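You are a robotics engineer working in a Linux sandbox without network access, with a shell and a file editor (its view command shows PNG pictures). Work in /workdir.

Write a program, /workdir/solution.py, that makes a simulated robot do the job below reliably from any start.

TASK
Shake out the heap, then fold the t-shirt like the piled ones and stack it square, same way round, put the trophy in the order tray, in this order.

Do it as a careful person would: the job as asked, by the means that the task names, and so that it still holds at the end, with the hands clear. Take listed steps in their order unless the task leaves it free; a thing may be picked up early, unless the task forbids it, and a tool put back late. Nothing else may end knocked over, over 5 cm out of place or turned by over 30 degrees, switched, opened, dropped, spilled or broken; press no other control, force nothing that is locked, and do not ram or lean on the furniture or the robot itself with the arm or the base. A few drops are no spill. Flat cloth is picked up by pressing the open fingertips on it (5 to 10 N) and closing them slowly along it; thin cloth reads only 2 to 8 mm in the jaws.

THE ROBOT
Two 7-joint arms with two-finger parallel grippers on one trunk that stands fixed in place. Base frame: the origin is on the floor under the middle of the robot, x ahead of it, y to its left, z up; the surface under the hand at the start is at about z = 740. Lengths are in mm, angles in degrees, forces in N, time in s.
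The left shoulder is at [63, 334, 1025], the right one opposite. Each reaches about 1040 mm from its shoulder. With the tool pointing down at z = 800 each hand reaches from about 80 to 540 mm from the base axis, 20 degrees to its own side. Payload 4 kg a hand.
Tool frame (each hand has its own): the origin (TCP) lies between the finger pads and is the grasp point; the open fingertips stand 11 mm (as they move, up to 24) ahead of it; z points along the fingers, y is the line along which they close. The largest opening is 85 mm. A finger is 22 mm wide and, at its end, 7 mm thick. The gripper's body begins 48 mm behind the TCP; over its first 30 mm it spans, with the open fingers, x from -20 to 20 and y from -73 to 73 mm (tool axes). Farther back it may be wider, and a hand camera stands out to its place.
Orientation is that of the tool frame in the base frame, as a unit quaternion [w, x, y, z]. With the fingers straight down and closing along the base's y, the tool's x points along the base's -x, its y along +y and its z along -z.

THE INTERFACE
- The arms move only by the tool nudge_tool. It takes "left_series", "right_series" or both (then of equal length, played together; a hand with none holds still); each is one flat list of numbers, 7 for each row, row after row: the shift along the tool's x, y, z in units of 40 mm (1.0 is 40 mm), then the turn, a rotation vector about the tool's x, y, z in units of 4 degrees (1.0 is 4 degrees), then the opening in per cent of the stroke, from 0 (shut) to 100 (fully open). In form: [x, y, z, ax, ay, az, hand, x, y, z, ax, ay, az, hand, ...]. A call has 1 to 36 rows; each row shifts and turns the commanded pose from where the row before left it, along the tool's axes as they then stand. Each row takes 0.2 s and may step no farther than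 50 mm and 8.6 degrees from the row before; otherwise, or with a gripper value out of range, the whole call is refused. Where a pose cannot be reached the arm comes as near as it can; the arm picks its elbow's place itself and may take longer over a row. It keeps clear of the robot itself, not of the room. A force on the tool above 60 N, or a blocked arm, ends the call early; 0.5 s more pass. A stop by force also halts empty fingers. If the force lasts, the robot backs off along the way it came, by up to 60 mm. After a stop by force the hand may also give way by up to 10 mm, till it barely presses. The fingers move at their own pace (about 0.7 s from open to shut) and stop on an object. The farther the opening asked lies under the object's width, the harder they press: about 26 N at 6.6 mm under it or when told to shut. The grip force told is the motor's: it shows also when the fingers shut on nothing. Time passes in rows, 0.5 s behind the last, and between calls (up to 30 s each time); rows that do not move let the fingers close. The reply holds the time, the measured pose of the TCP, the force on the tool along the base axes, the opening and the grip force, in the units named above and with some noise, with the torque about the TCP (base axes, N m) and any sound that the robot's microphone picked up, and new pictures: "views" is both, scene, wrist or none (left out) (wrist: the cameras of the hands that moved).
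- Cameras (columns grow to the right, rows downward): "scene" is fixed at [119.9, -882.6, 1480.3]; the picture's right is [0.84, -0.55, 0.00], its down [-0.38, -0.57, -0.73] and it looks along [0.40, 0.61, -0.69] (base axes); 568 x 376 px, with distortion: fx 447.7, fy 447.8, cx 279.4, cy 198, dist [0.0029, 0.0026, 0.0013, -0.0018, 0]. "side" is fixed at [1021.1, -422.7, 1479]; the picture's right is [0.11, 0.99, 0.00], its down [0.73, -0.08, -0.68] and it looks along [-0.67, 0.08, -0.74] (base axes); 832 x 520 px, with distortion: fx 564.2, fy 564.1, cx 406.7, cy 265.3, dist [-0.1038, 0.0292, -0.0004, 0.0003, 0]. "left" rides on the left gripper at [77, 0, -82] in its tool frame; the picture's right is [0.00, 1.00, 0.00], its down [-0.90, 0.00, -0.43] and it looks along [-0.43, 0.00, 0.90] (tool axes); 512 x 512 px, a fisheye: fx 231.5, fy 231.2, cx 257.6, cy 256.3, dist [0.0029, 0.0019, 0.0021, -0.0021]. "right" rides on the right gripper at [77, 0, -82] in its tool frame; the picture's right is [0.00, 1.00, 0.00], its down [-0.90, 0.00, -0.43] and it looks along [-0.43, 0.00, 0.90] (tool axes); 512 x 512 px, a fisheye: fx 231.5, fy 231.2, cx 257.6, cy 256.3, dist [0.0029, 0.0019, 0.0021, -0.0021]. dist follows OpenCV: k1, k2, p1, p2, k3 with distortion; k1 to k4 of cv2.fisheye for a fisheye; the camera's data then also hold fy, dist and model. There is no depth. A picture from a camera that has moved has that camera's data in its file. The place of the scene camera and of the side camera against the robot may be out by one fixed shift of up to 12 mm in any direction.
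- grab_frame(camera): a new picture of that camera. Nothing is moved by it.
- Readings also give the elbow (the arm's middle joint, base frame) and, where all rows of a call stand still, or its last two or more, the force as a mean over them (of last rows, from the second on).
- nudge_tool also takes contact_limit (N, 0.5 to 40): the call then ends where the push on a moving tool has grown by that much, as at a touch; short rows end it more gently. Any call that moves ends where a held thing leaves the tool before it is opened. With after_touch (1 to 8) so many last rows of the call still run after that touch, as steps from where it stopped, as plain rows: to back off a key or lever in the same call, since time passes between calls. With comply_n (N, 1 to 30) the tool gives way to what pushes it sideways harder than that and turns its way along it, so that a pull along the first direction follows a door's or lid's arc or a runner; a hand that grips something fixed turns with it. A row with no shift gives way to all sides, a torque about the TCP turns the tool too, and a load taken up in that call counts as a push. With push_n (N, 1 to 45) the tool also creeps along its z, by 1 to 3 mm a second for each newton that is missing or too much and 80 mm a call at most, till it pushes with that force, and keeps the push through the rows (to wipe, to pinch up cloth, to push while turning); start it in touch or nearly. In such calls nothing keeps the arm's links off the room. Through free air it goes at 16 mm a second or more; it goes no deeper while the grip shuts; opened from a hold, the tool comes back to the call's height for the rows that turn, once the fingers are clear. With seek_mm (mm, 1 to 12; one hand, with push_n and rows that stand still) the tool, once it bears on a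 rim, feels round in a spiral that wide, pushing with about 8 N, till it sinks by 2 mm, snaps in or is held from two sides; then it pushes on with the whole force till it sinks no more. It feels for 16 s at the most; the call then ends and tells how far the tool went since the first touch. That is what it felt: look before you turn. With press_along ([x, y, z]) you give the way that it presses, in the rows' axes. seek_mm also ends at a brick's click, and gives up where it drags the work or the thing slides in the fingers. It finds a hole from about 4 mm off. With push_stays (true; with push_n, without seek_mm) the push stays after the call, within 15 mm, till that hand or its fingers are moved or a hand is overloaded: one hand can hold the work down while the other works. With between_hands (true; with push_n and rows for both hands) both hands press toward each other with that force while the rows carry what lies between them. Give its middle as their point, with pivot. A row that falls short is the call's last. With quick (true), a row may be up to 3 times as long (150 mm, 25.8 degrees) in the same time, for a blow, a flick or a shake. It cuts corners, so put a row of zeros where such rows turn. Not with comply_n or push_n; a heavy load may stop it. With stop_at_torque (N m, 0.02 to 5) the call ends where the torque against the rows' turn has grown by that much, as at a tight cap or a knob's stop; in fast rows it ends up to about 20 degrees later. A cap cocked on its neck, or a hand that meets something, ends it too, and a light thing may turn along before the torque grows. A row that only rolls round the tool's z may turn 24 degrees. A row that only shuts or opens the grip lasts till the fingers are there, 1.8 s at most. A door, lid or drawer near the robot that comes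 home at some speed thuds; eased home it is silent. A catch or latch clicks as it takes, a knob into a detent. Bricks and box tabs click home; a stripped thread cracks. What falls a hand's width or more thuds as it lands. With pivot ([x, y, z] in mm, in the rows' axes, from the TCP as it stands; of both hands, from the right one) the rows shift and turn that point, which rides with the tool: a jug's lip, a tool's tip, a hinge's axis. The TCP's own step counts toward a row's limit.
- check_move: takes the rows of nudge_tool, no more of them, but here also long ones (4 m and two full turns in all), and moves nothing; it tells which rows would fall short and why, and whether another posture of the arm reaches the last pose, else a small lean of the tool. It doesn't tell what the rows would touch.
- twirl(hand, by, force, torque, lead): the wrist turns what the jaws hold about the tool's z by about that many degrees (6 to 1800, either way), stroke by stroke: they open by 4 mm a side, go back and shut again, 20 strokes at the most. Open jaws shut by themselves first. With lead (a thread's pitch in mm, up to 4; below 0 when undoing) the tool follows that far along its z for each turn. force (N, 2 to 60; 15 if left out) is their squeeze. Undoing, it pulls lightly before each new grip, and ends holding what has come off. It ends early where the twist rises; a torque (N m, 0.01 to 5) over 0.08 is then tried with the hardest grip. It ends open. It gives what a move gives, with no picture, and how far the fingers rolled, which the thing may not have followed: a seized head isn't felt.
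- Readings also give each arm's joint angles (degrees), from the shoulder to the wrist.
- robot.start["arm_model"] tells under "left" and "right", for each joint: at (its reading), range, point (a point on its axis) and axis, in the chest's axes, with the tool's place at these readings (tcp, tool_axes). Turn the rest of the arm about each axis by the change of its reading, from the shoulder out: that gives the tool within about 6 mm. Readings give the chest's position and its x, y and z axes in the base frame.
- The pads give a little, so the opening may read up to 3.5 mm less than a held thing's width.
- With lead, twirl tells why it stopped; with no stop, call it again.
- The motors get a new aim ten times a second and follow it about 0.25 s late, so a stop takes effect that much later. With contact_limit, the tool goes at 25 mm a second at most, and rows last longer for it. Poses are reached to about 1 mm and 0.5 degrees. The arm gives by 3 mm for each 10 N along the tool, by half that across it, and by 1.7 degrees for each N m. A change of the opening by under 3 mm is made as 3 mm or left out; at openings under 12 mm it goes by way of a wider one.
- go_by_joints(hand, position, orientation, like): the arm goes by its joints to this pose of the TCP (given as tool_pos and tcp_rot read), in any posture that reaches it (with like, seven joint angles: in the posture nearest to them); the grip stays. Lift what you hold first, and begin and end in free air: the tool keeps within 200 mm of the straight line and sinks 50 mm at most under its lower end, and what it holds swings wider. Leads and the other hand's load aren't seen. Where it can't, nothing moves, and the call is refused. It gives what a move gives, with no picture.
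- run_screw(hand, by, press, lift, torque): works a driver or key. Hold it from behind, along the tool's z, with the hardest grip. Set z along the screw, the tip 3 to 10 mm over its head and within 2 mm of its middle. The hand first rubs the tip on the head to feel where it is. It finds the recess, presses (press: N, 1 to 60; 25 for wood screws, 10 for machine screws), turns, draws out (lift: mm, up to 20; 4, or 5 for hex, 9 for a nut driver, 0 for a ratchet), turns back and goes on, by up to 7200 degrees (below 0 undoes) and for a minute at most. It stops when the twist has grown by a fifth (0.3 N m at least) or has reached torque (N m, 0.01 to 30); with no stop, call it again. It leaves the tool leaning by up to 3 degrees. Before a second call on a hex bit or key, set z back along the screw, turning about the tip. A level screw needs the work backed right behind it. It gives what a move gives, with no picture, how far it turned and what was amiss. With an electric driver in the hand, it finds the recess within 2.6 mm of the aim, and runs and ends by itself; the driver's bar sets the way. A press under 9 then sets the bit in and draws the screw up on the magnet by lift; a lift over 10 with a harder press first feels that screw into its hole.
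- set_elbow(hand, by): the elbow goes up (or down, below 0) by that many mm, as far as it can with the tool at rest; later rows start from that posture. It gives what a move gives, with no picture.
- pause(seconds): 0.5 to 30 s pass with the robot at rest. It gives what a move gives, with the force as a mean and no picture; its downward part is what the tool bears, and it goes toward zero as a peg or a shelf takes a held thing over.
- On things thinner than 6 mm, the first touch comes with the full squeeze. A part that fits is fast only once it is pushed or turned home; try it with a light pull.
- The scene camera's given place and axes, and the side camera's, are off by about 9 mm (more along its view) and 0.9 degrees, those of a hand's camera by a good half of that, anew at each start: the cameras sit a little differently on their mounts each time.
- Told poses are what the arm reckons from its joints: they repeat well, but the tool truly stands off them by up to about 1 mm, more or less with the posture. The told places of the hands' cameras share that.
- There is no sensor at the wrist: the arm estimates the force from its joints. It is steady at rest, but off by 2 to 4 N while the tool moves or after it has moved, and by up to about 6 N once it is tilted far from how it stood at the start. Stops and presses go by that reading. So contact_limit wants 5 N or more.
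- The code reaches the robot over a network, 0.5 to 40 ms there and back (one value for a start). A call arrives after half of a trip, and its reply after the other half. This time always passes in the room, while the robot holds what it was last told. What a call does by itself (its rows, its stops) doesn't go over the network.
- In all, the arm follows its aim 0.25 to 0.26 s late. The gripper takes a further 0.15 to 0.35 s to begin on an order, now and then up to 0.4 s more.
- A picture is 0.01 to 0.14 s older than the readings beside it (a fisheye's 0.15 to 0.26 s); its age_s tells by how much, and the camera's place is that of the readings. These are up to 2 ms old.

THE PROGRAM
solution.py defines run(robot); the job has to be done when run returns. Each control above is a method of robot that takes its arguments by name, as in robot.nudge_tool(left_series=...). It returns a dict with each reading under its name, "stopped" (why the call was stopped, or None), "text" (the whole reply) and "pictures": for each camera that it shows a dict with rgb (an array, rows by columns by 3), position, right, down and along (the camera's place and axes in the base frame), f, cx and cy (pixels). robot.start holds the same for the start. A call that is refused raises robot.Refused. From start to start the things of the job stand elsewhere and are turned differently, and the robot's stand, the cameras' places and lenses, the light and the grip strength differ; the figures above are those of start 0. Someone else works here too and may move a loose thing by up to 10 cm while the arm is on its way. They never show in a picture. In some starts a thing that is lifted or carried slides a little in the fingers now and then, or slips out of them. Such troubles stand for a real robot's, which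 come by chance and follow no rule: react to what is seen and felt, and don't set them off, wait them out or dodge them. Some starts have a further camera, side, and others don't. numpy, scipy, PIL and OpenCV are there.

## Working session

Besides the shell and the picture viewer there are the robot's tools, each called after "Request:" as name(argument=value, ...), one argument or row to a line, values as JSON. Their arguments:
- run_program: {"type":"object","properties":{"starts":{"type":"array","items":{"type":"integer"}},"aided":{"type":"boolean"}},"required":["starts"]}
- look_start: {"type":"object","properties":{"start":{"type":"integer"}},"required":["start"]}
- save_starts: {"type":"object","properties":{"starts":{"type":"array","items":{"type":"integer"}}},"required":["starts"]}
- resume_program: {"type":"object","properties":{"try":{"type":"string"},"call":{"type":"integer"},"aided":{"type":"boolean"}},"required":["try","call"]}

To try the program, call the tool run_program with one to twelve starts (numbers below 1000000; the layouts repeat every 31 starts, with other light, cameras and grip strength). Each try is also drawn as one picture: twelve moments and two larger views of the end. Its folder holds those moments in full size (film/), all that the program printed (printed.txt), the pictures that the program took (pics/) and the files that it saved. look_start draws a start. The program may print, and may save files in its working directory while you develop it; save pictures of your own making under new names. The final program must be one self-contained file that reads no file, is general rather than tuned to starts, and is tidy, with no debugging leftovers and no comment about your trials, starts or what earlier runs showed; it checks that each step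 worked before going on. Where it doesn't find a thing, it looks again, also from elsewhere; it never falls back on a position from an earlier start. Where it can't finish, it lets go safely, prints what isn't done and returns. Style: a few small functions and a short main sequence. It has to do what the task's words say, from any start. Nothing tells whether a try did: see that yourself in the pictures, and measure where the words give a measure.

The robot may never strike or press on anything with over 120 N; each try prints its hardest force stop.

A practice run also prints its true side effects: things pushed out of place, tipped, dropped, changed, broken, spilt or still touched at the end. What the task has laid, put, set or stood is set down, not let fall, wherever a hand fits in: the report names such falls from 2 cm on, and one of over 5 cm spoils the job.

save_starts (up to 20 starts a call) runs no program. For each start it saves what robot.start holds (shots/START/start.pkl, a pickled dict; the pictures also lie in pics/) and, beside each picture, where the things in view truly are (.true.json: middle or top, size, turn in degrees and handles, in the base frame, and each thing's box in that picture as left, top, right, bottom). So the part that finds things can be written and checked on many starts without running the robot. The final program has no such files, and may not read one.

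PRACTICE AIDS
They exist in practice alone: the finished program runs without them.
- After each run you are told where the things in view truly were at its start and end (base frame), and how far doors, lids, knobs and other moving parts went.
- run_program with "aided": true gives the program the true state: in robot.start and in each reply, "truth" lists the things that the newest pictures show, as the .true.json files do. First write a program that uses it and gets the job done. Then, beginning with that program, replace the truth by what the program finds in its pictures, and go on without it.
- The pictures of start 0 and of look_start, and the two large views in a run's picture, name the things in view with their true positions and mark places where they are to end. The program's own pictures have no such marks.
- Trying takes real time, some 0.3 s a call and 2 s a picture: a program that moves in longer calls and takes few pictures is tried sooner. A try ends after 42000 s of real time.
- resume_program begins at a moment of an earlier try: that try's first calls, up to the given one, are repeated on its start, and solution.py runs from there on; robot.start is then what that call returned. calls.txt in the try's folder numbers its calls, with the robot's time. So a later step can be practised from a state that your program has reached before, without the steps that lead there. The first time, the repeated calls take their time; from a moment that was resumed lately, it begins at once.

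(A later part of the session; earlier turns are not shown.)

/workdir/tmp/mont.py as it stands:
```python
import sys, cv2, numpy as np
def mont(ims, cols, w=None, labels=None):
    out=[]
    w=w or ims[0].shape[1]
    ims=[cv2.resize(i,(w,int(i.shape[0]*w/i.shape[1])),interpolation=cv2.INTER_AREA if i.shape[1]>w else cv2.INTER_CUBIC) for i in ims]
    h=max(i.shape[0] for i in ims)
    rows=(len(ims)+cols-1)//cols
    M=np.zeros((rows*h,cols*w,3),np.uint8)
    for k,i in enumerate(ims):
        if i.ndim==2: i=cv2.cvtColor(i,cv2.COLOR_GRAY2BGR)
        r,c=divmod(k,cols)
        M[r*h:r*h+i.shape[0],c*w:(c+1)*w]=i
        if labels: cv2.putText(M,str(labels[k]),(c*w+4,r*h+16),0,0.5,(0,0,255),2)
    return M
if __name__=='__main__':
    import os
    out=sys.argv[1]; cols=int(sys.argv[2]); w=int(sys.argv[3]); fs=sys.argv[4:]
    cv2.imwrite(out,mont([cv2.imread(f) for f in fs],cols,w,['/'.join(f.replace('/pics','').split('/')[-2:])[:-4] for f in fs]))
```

View /workdir/tmp/a.jpg

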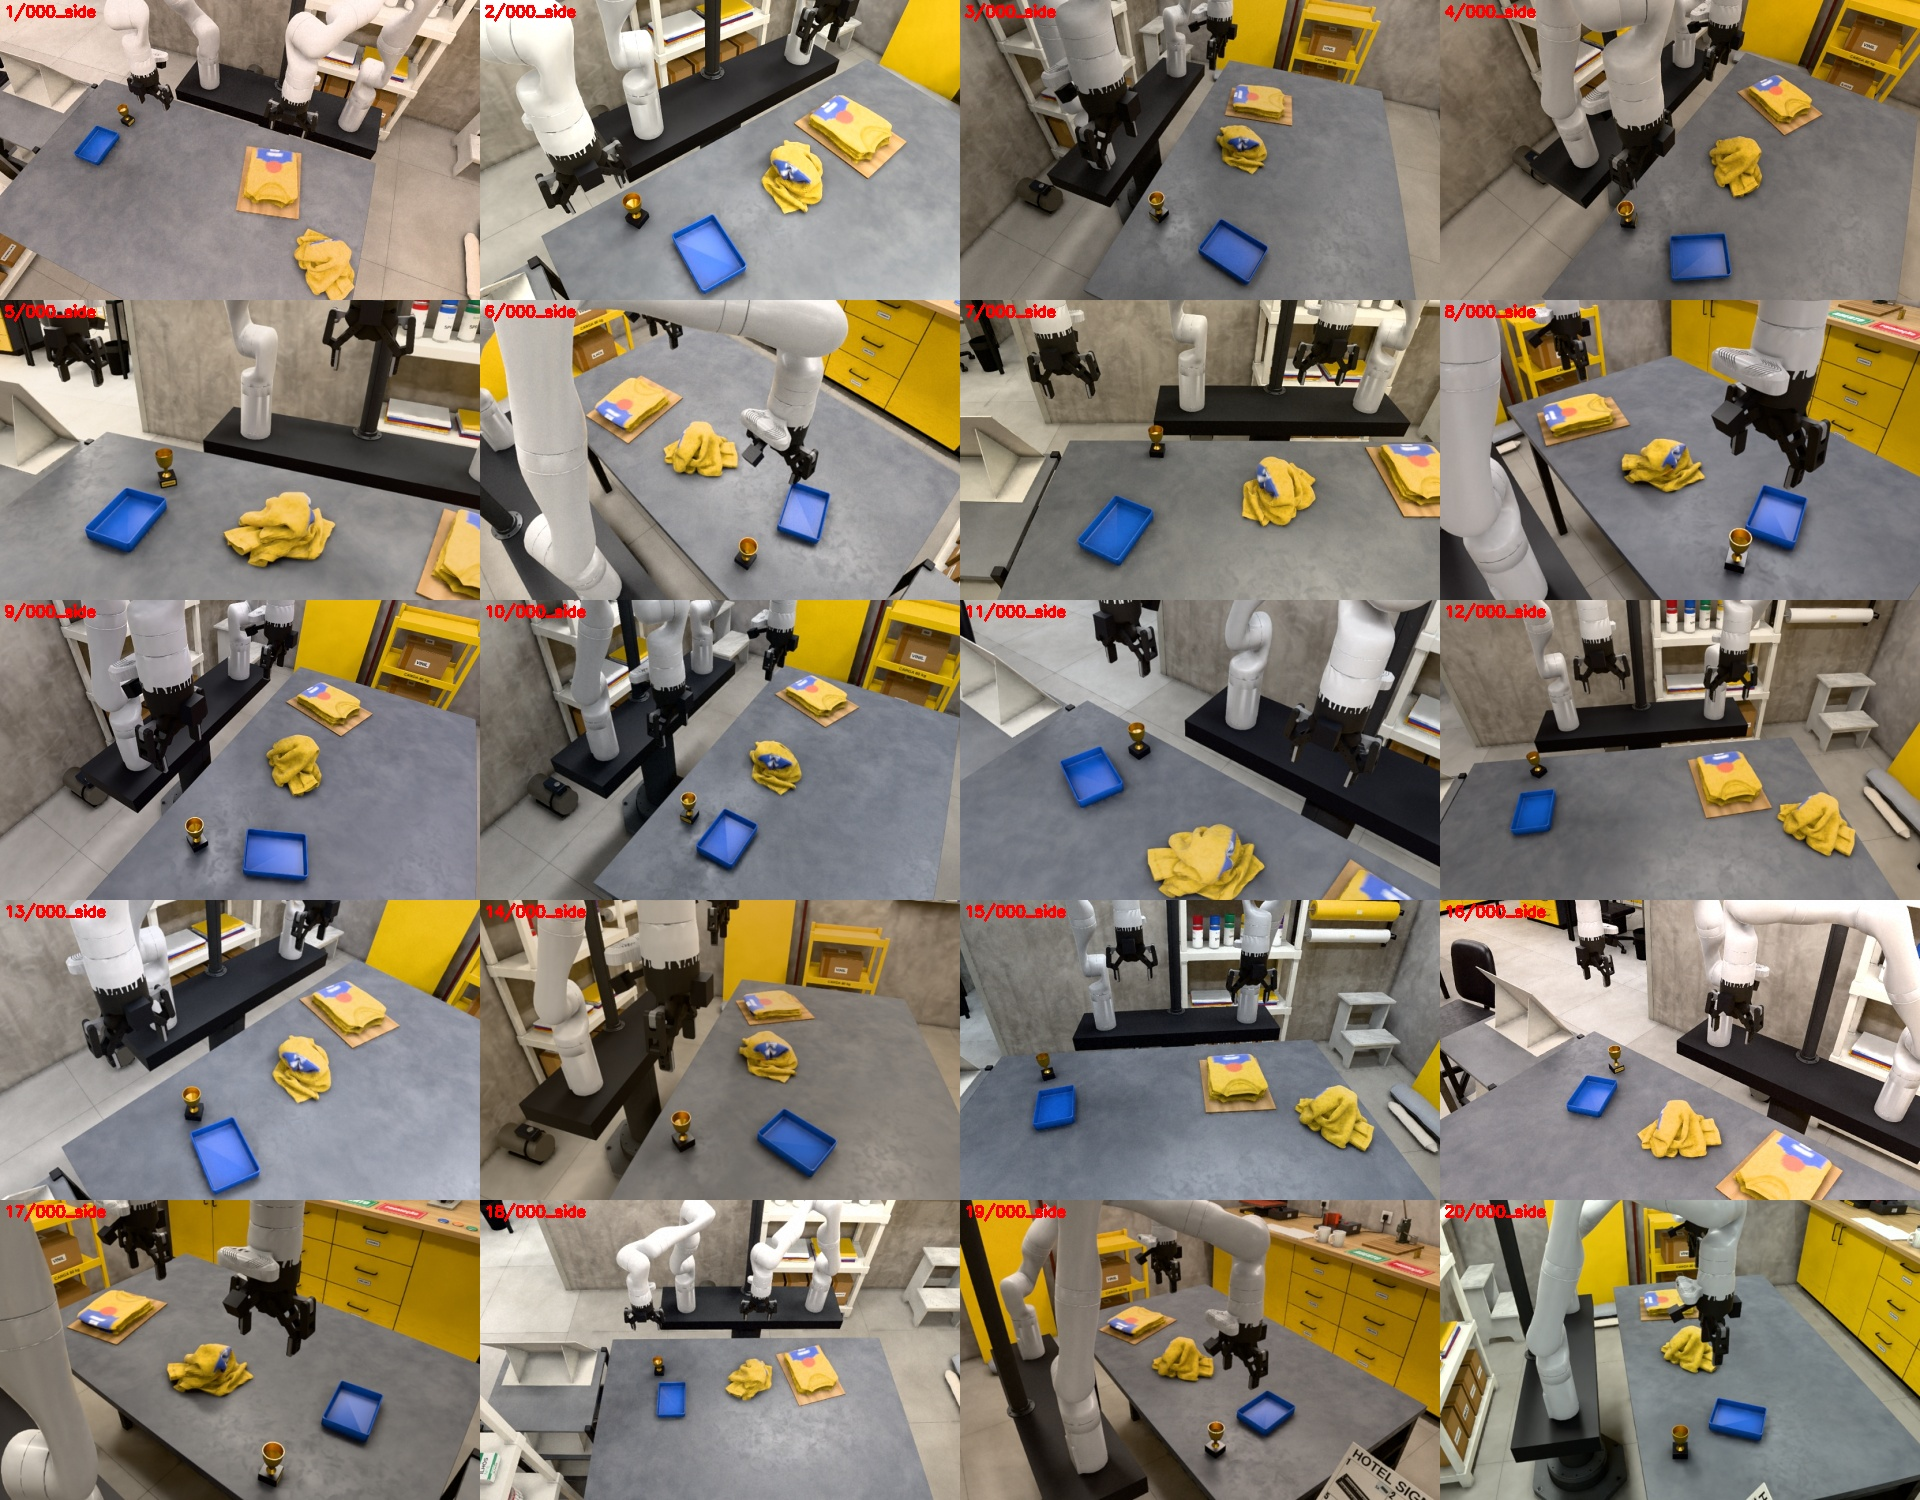

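View /workdir/tmp/b.jpg

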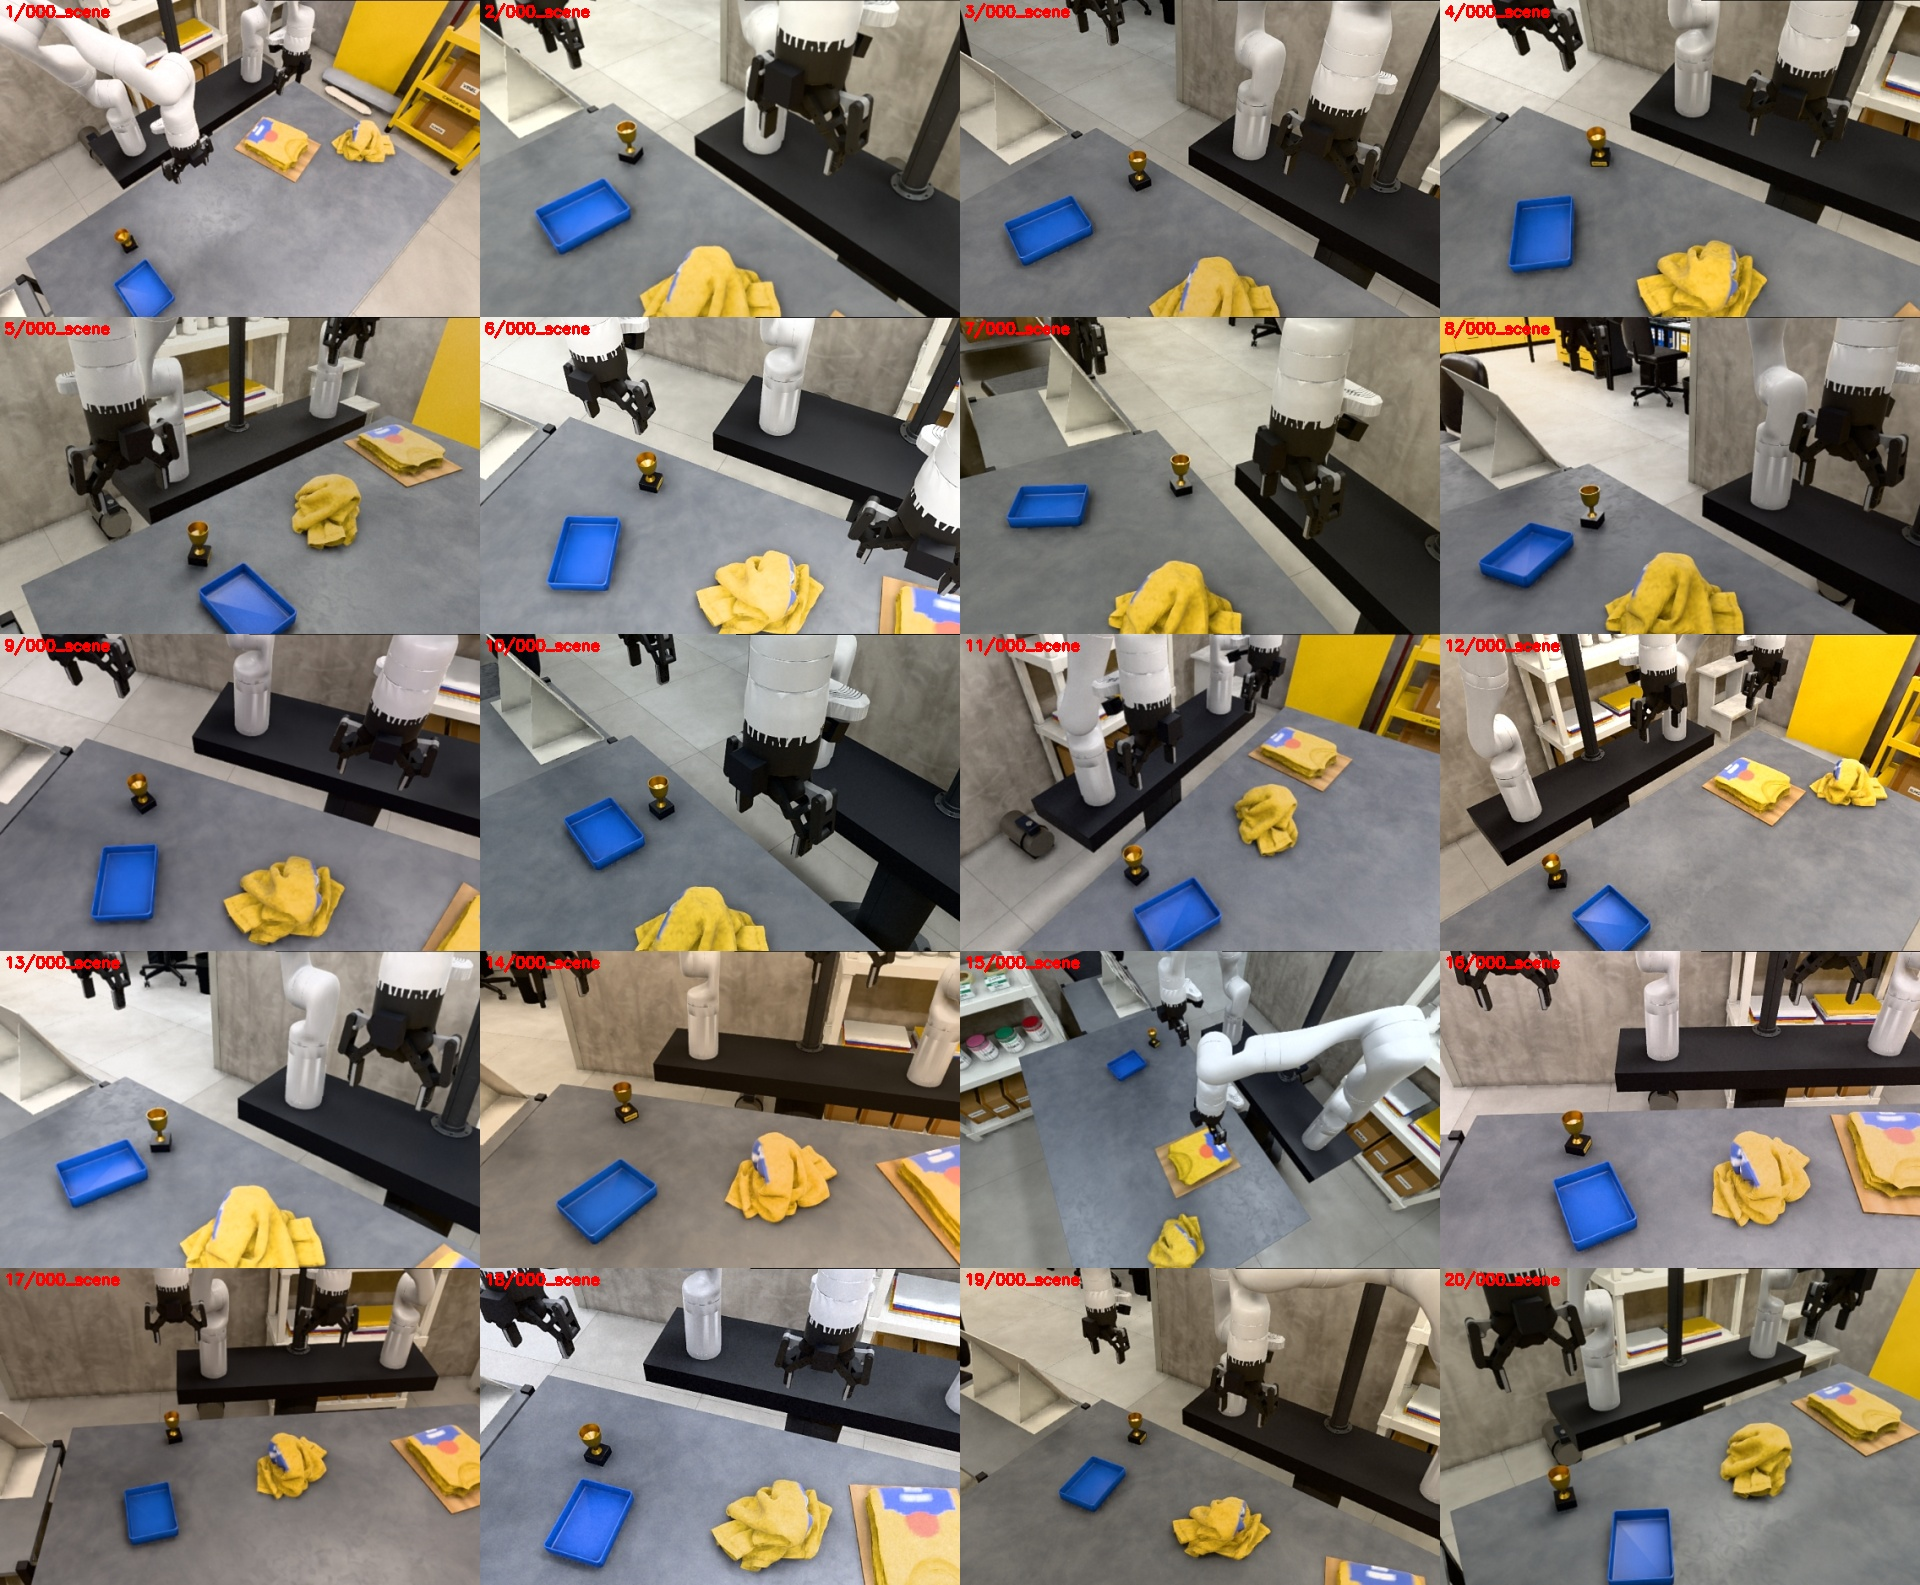

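View /workdir/tmp/c.jpg

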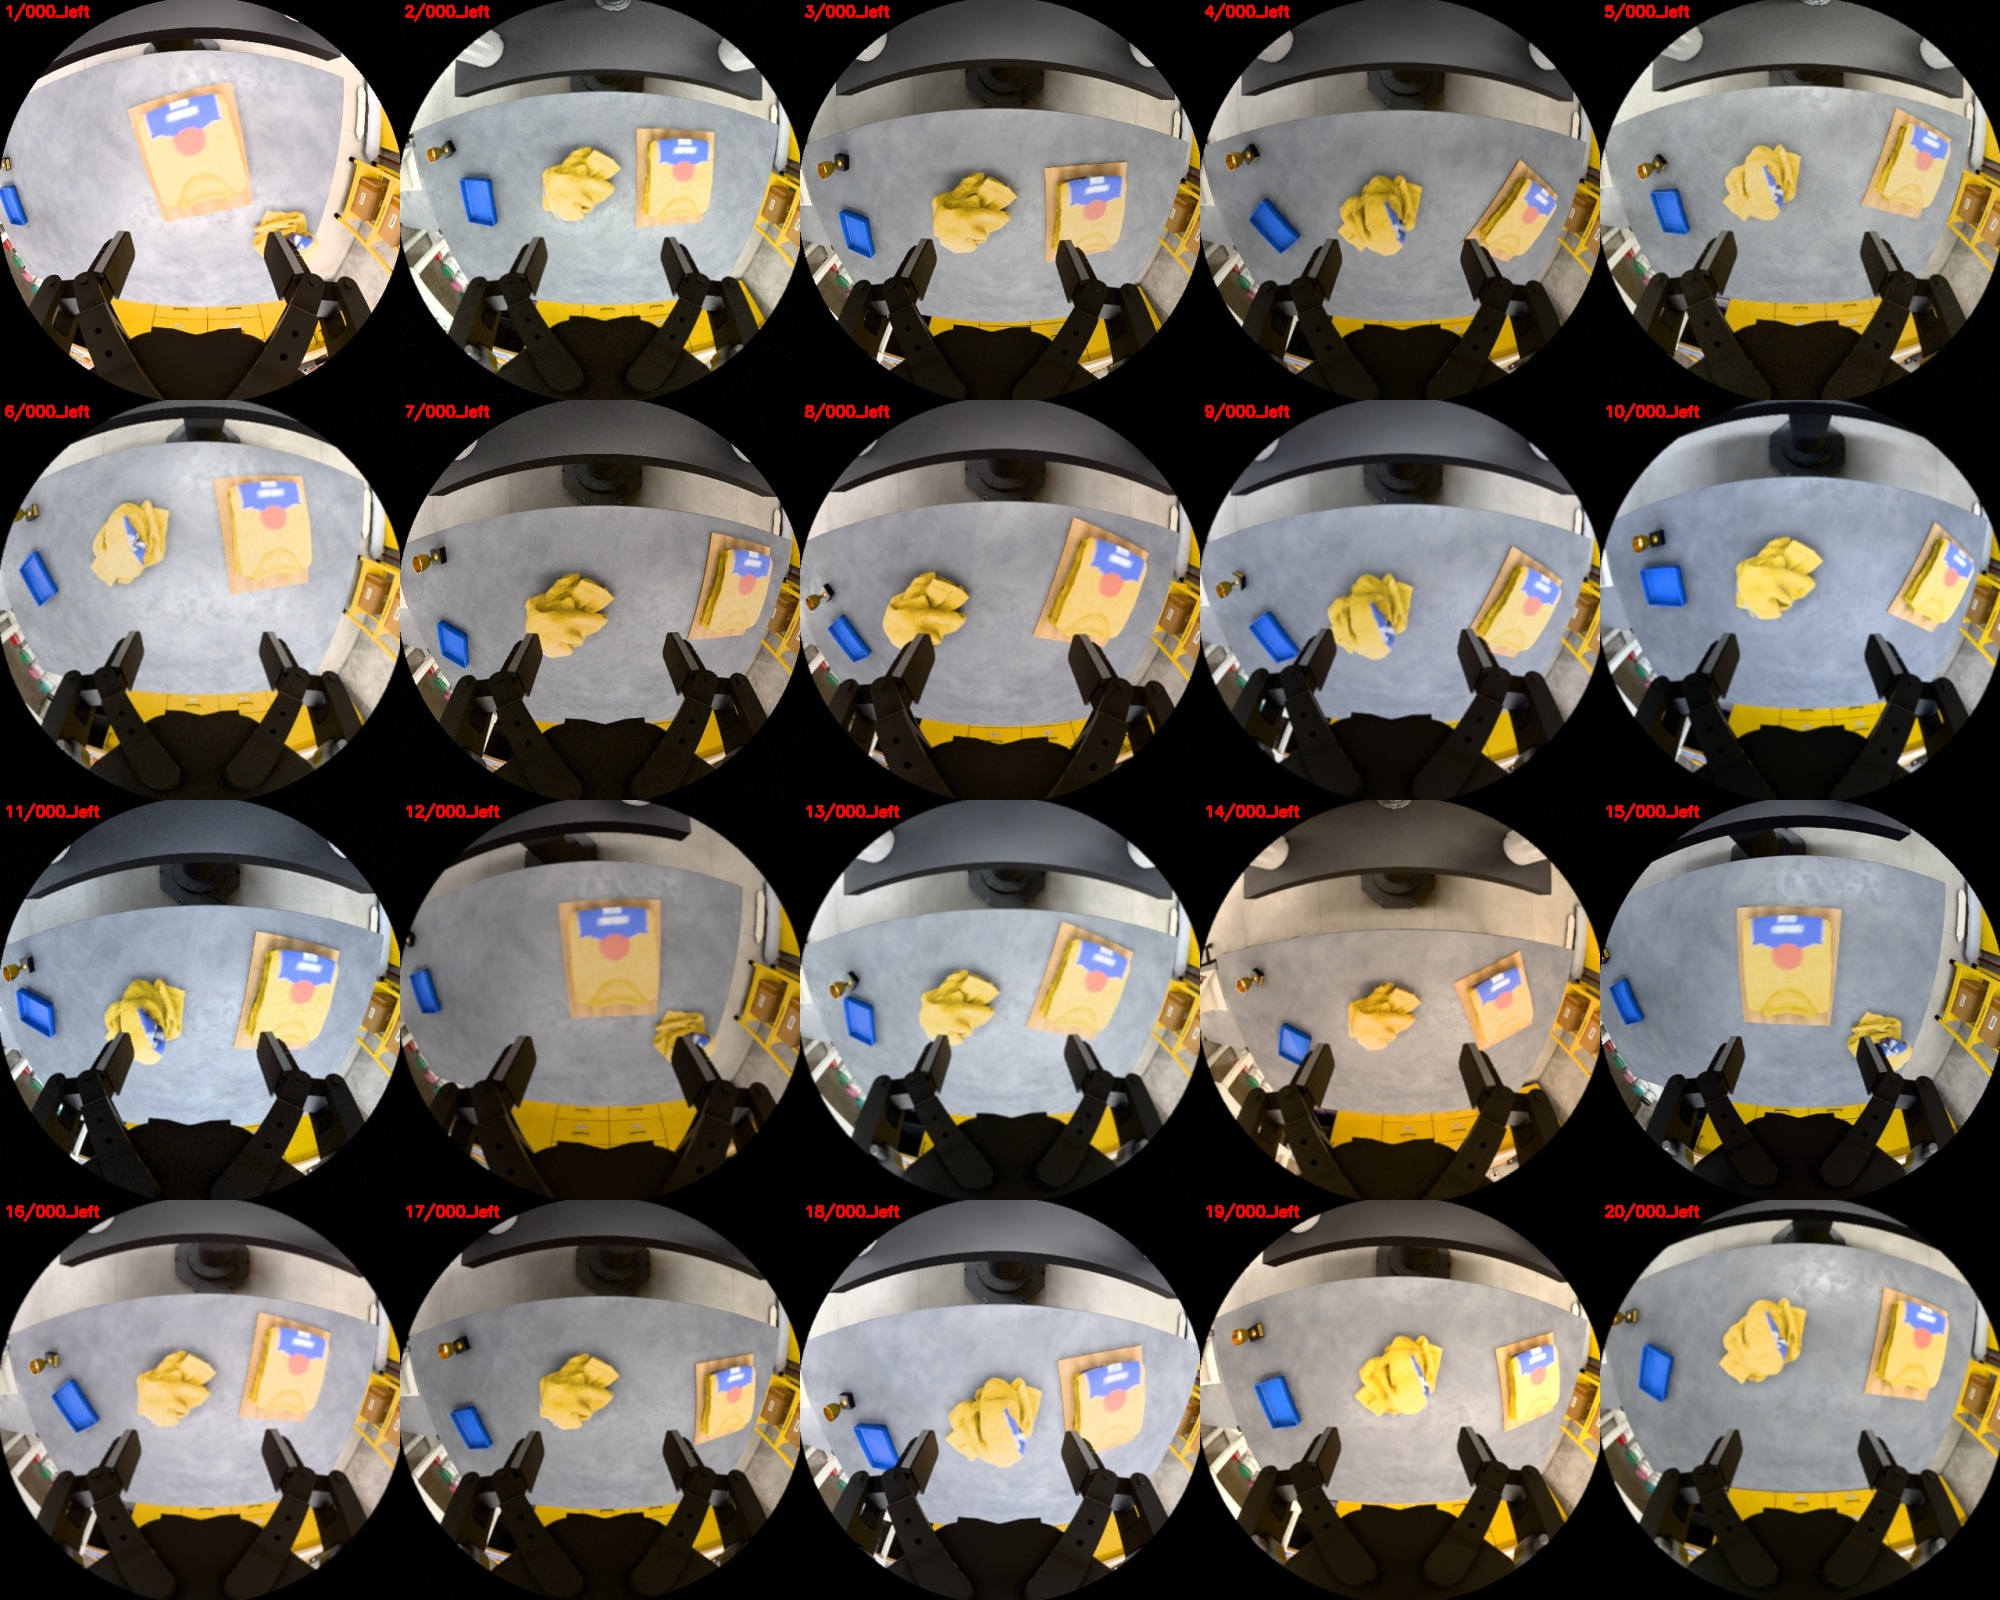

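```bash
cd /workdir; cat > tmp/summ2.py <<'E'
import pickle, json, glob, os
import numpy as np
for s in range(40):
    d=pickle.load(open(f'shots/{s}/start.pkl','rb'))
    for f in glob.glob(f'shots/{s}/pics/*.true.json'):
        t=[t for t in json.load(open(f))['things'] if t['name'].startswith('printed')]
        if t:
            t=t[0]; c=np.array(t['centre'])
            print(s,c,(np.array(t['own_corners'])-c)[:,:2].tolist(),np.array(t['neck'])-c, d['pictures']['left']['rgb'].shape, d['pictures']['left']['f'], d['pictures']['scene']['rgb'].shape, d['pictures']['side']['rgb'].shape)
            break
E
python3 tmp/summ2.py; python3 - <<'E'
import cv2,sys
sys.path.insert(0,'/workdir/tmp')
from mont import mont
a=cv2.imread('/workdir/shots/2/pics/000_side.png')[120:400,440:780]
b=cv2.imread('/workdir/shots/16/pics/000_scene.png')[140:340,260:568]
c=cv2.imread('/workdir/shots/1/pics/000_left.png')[80:300,140:360]
d=cv2.imread('/workdir/shots/12/pics/000_side.png')[230:470,400:740]
cv2.imwrite('/workdir/tmp/a.jpg',mont([a,b,c,d],2,900))
E
```

```text
0 [ 513. -181.  772.] [[-79.0, -4.0], [-7.0, 5.0], [49.0, -98.0], [-55.0, 77.0]] [ 84. -22. -27.] (512, 512, 3) 231.5 (376, 568, 3) (520, 832, 3)
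1 [679. 358. 772.] [[10.0, -78.0], [-4.0, -7.0], [94.0, 57.0], [-73.0, -60.0]] [ 16.  86. -27.] (512, 512, 3) 231.5 (376, 568, 3) (520, 832, 3)
2 [457. -99. 772.] [[79.0, 4.0], [7.0, -5.0], [-49.0, 98.0], [55.0, -77.0]] [-84.  22. -27.] (512, 512, 3) 231.5 (376, 568, 3) (520, 832, 3)
3 [507. -99. 772.] [[79.0, 4.0], [7.0, -5.0], [-49.0, 98.0], [55.0, -77.0]] [-84.  22. -27.] (512, 512, 3) 231.5 (376, 568, 3) (520, 832, 3)
4 [513. -81. 772.] [[-79.0, -4.0], [-7.0, 5.0], [49.0, -98.0], [-55.0, 77.0]] [ 84. -22. -27.] (512, 512, 3) 231.5 (376, 568, 3) (520, 832, 3)
5 [ 463. -131.  772.] [[-79.0, -4.0], [-7.0, 5.0], [49.0, -98.0], [-55.0, 77.0]] [ 84. -22. -27.] (512, 512, 3) 231.5 (376, 568, 3) (520, 832, 3)
6 [ 513. -181.  772.] [[-79.0, -4.0], [-7.0, 5.0], [49.0, -98.0], [-55.0, 77.0]] [ 84. -22. -27.] (512, 512, 3) 231.5 (376, 568, 3) (520, 832, 3)
7 [507. -99. 772.] [[79.0, 4.0], [7.0, -5.0], [-49.0, 98.0], [55.0, -77.0]] [-84.  22. -27.] (512, 512, 3) 231.5 (376, 568, 3) (520, 832, 3)
8 [ 507. -199.  772.] [[79.0, 4.0], [7.0, -5.0], [-49.0, 98.0], [55.0, -77.0]] [-84.  22. -27.] (512, 512, 3) 231.5 (376, 568, 3) (520, 832, 3)
9 [513. -81. 772.] [[-79.0, -4.0], [-7.0, 5.0], [49.0, -98.0], [-55.0, 77.0]] [ 84. -22. -27.] (512, 512, 3) 231.5 (376, 568, 3) (520, 832, 3)
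10 [607. -99. 772.] [[79.0, 4.0], [7.0, -5.0], [-49.0, 98.0], [55.0, -77.0]] [-84.  22. -27.] (512, 512, 3) 231.5 (376, 568, 3) (520, 832, 3)
11 [ 513. -131.  772.] [[-79.0, -4.0], [-7.0, 5.0], [49.0, -98.0], [-55.0, 77.0]] [ 84. -22. -27.] (512, 512, 3) 231.5 (376, 568, 3) (520, 832, 3)
12 [724. 499. 772.] [[6.0, -79.0], [-4.0, -7.0], [97.0, 52.0], [-76.0, -57.0]] [ 20.  84. -27.] (512, 512, 3) 231.5 (376, 568, 3) (520, 832, 3)
13 [ 507. -149.  772.] [[79.0, 4.0], [7.0, -5.0], [-49.0, 98.0], [55.0, -77.0]] [-84.  22. -27.] (512, 512, 3) 231.5 (376, 568, 3) (520, 832, 3)
14 [557. -49. 772.] [[79.0, 4.0], [7.0, -5.0], [-49.0, 98.0], [55.0, -77.0]] [-84.  22. -27.] (512, 512, 3) 231.5 (376, 568, 3) (520, 832, 3)
15 [738. 430. 772.] [[-4.0, -79.0], [-4.0, -6.0], [103.0, 39.0], [-82.0, -47.0]] [ 31.  81. -27.] (512, 512, 3) 231.5 (376, 568, 3) (520, 832, 3)
16 [ 557. -149.  772.] [[79.0, 4.0], [7.0, -5.0], [-49.0, 98.0], [55.0, -77.0]] [-84.  22. -27.] (512, 512, 3) 231.5 (376, 568, 3) (520, 832, 3)
17 [ 557. -149.  772.] [[79.0, 4.0], [7.0, -5.0], [-49.0, 98.0], [55.0, -77.0]] [-84.  22. -27.] (512, 512, 3) 231.5 (376, 568, 3) (520, 832, 3)
18 [513. -31. 772.] [[-79.0, -4.0], [-7.0, 5.0], [49.0, -98.0], [-55.0, 77.0]] [ 84. -22. -27.] (512, 512, 3) 231.5 (376, 568, 3) (520, 832, 3)
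19 [513. -81. 772.] [[-79.0, -4.0], [-7.0, 5.0], [49.0, -98.0], [-55.0, 77.0]] [ 84. -22. -27.] (512, 512, 3) 231.5 (376, 568, 3) (520, 832, 3)
20 [ 513. -131.  772.] [[-79.0, -4.0], [-7.0, 5.0], [49.0, -98.0], [-55.0, 77.0]] [ 84. -22. -27.] (512, 512, 3) 231.5 (376, 568, 3) (520, 832, 3)
21 [ 463. -131.  772.] [[-79.0, -4.0], [-7.0, 5.0], [49.0, -98.0], [-55.0, 77.0]] [ 84. -22. -27.] (512, 512, 3) 231.5 (376, 568, 3) (520, 832, 3)
22 [ 557. -149.  772.] [[79.0, 4.0], [7.0, -5.0], [-49.0, 98.0], [55.0, -77.0]] [-84.  22. -27.] (512, 512, 3) 231.5 (376, 568, 3) (520, 832, 3)
23 [457. -49. 772.] [[79.0, 4.0], [7.0, -5.0], [-49.0, 98.0], [55.0, -77.0]] [-84.  22. -27.] (512, 512, 3) 231.5 (376, 568, 3) (520, 832, 3)
24 [ 507. -199.  772.] [[79.0, 4.0], [7.0, -5.0], [-49.0, 98.0], [55.0, -77.0]] [-84.  22. -27.] (512, 512, 3) 231.5 (376, 568, 3) (520, 832, 3)
25 [ 507. -149.  772.] [[79.0, 4.0], [7.0, -5.0], [-49.0, 98.0], [55.0, -77.0]] [-84.  22. -27.] (512, 512, 3) 231.5 (376, 568, 3) (520, 832, 3)
26 [ 513. -131.  772.] [[-79.0, -4.0], [-7.0, 5.0], [49.0, -98.0], [-55.0, 77.0]] [ 84. -22. -27.] (512, 512, 3) 231.5 (376, 568, 3) (520, 832, 3)
27 [513. -81. 772.] [[-79.0, -4.0], [-7.0, 5.0], [49.0, -98.0], [-55.0, 77.0]] [ 84. -22. -27.] (512, 512, 3) 231.5 (376, 568, 3) (520, 832, 3)
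28 [513. -81. 772.] [[-79.0, -4.0], [-7.0, 5.0], [49.0, -98.0], [-55.0, 77.0]] [ 84. -22. -27.] (512, 512, 3) 231.5 (376, 568, 3) (520, 832, 3)
29 [507. -99. 772.] [[79.0, 4.0], [7.0, -5.0], [-49.0, 98.0], [55.0, -77.0]] [-84.  22. -27.] (512, 512, 3) 231.5 (376, 568, 3) (520, 832, 3)
30 [568. 416. 772.] [[5.0, -79.0], [-4.0, -7.0], [98.0, 51.0], [-76.0, -56.0]] [ 21.  84. -27.] (512, 512, 3) 231.5 (376, 568, 3) (520, 832, 3)
31 [ 513. -181.  772.] [[-79.0, -4.0], [-7.0, 5.0], [49.0, -98.0], [-55.0, 77.0]] [ 84. -22. -27.] (512, 512, 3) 231.5 (376, 568, 3) (520, 832, 3)
32 [679. 358. 772.] [[10.0, -78.0], [-4.0, -7.0], [94.0, 57.0], [-73.0, -60.0]] [ 16.  86. -27.] (512, 512, 3) 231.5 (376, 568, 3) (520, 832, 3)
33 [457. -99. 772.] [[79.0, 4.0], [7.0, -5.0], [-49.0, 98.0], [55.0, -77.0]] [-84.  22. -27.] (512, 512, 3) 231.5 (376, 568, 3) (520, 832, 3)
34 [507. -99. 772.] [[79.0, 4.0], [7.0, -5.0], [-49.0, 98.0], [55.0, -77.0]] [-84.  22. -27.] (512, 512, 3) 231.5 (376, 568, 3) (520, 832, 3)
35 [513. -81. 772.] [[-79.0, -4.0], [-7.0, 5.0], [49.0, -98.0], [-55.0, 77.0]] [ 84. -22. -27.] (512, 512, 3) 231.5 (376, 568, 3) (520, 832, 3)
36 [ 463. -131.  772.] [[-79.0, -4.0], [-7.0, 5.0], [49.0, -98.0], [-55.0, 77.0]] [ 84. -22. -27.] (512, 512, 3) 231.5 (376, 568, 3) (520, 832, 3)
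37 [ 513. -181.  772.] [[-79.0, -4.0], [-7.0, 5.0], [49.0, -98.0], [-55.0, 77.0]] [ 84. -22. -27.] (512, 512, 3) 231.5 (376, 568, 3) (520, 832, 3)
38 [507. -99. 772.] [[79.0, 4.0], [7.0, -5.0], [-49.0, 98.0], [55.0, -77.0]] [-84.  22. -27.] (512, 512, 3) 231.5 (376, 568, 3) (520, 832, 3)
39 [ 507. -199.  772.] [[79.0, 4.0], [7.0, -5.0], [-49.0, 98.0], [55.0, -77.0]] [-84.  22. -27.] (512, 512, 3) 231.5 (376, 568, 3) (520, 832, 3)
```

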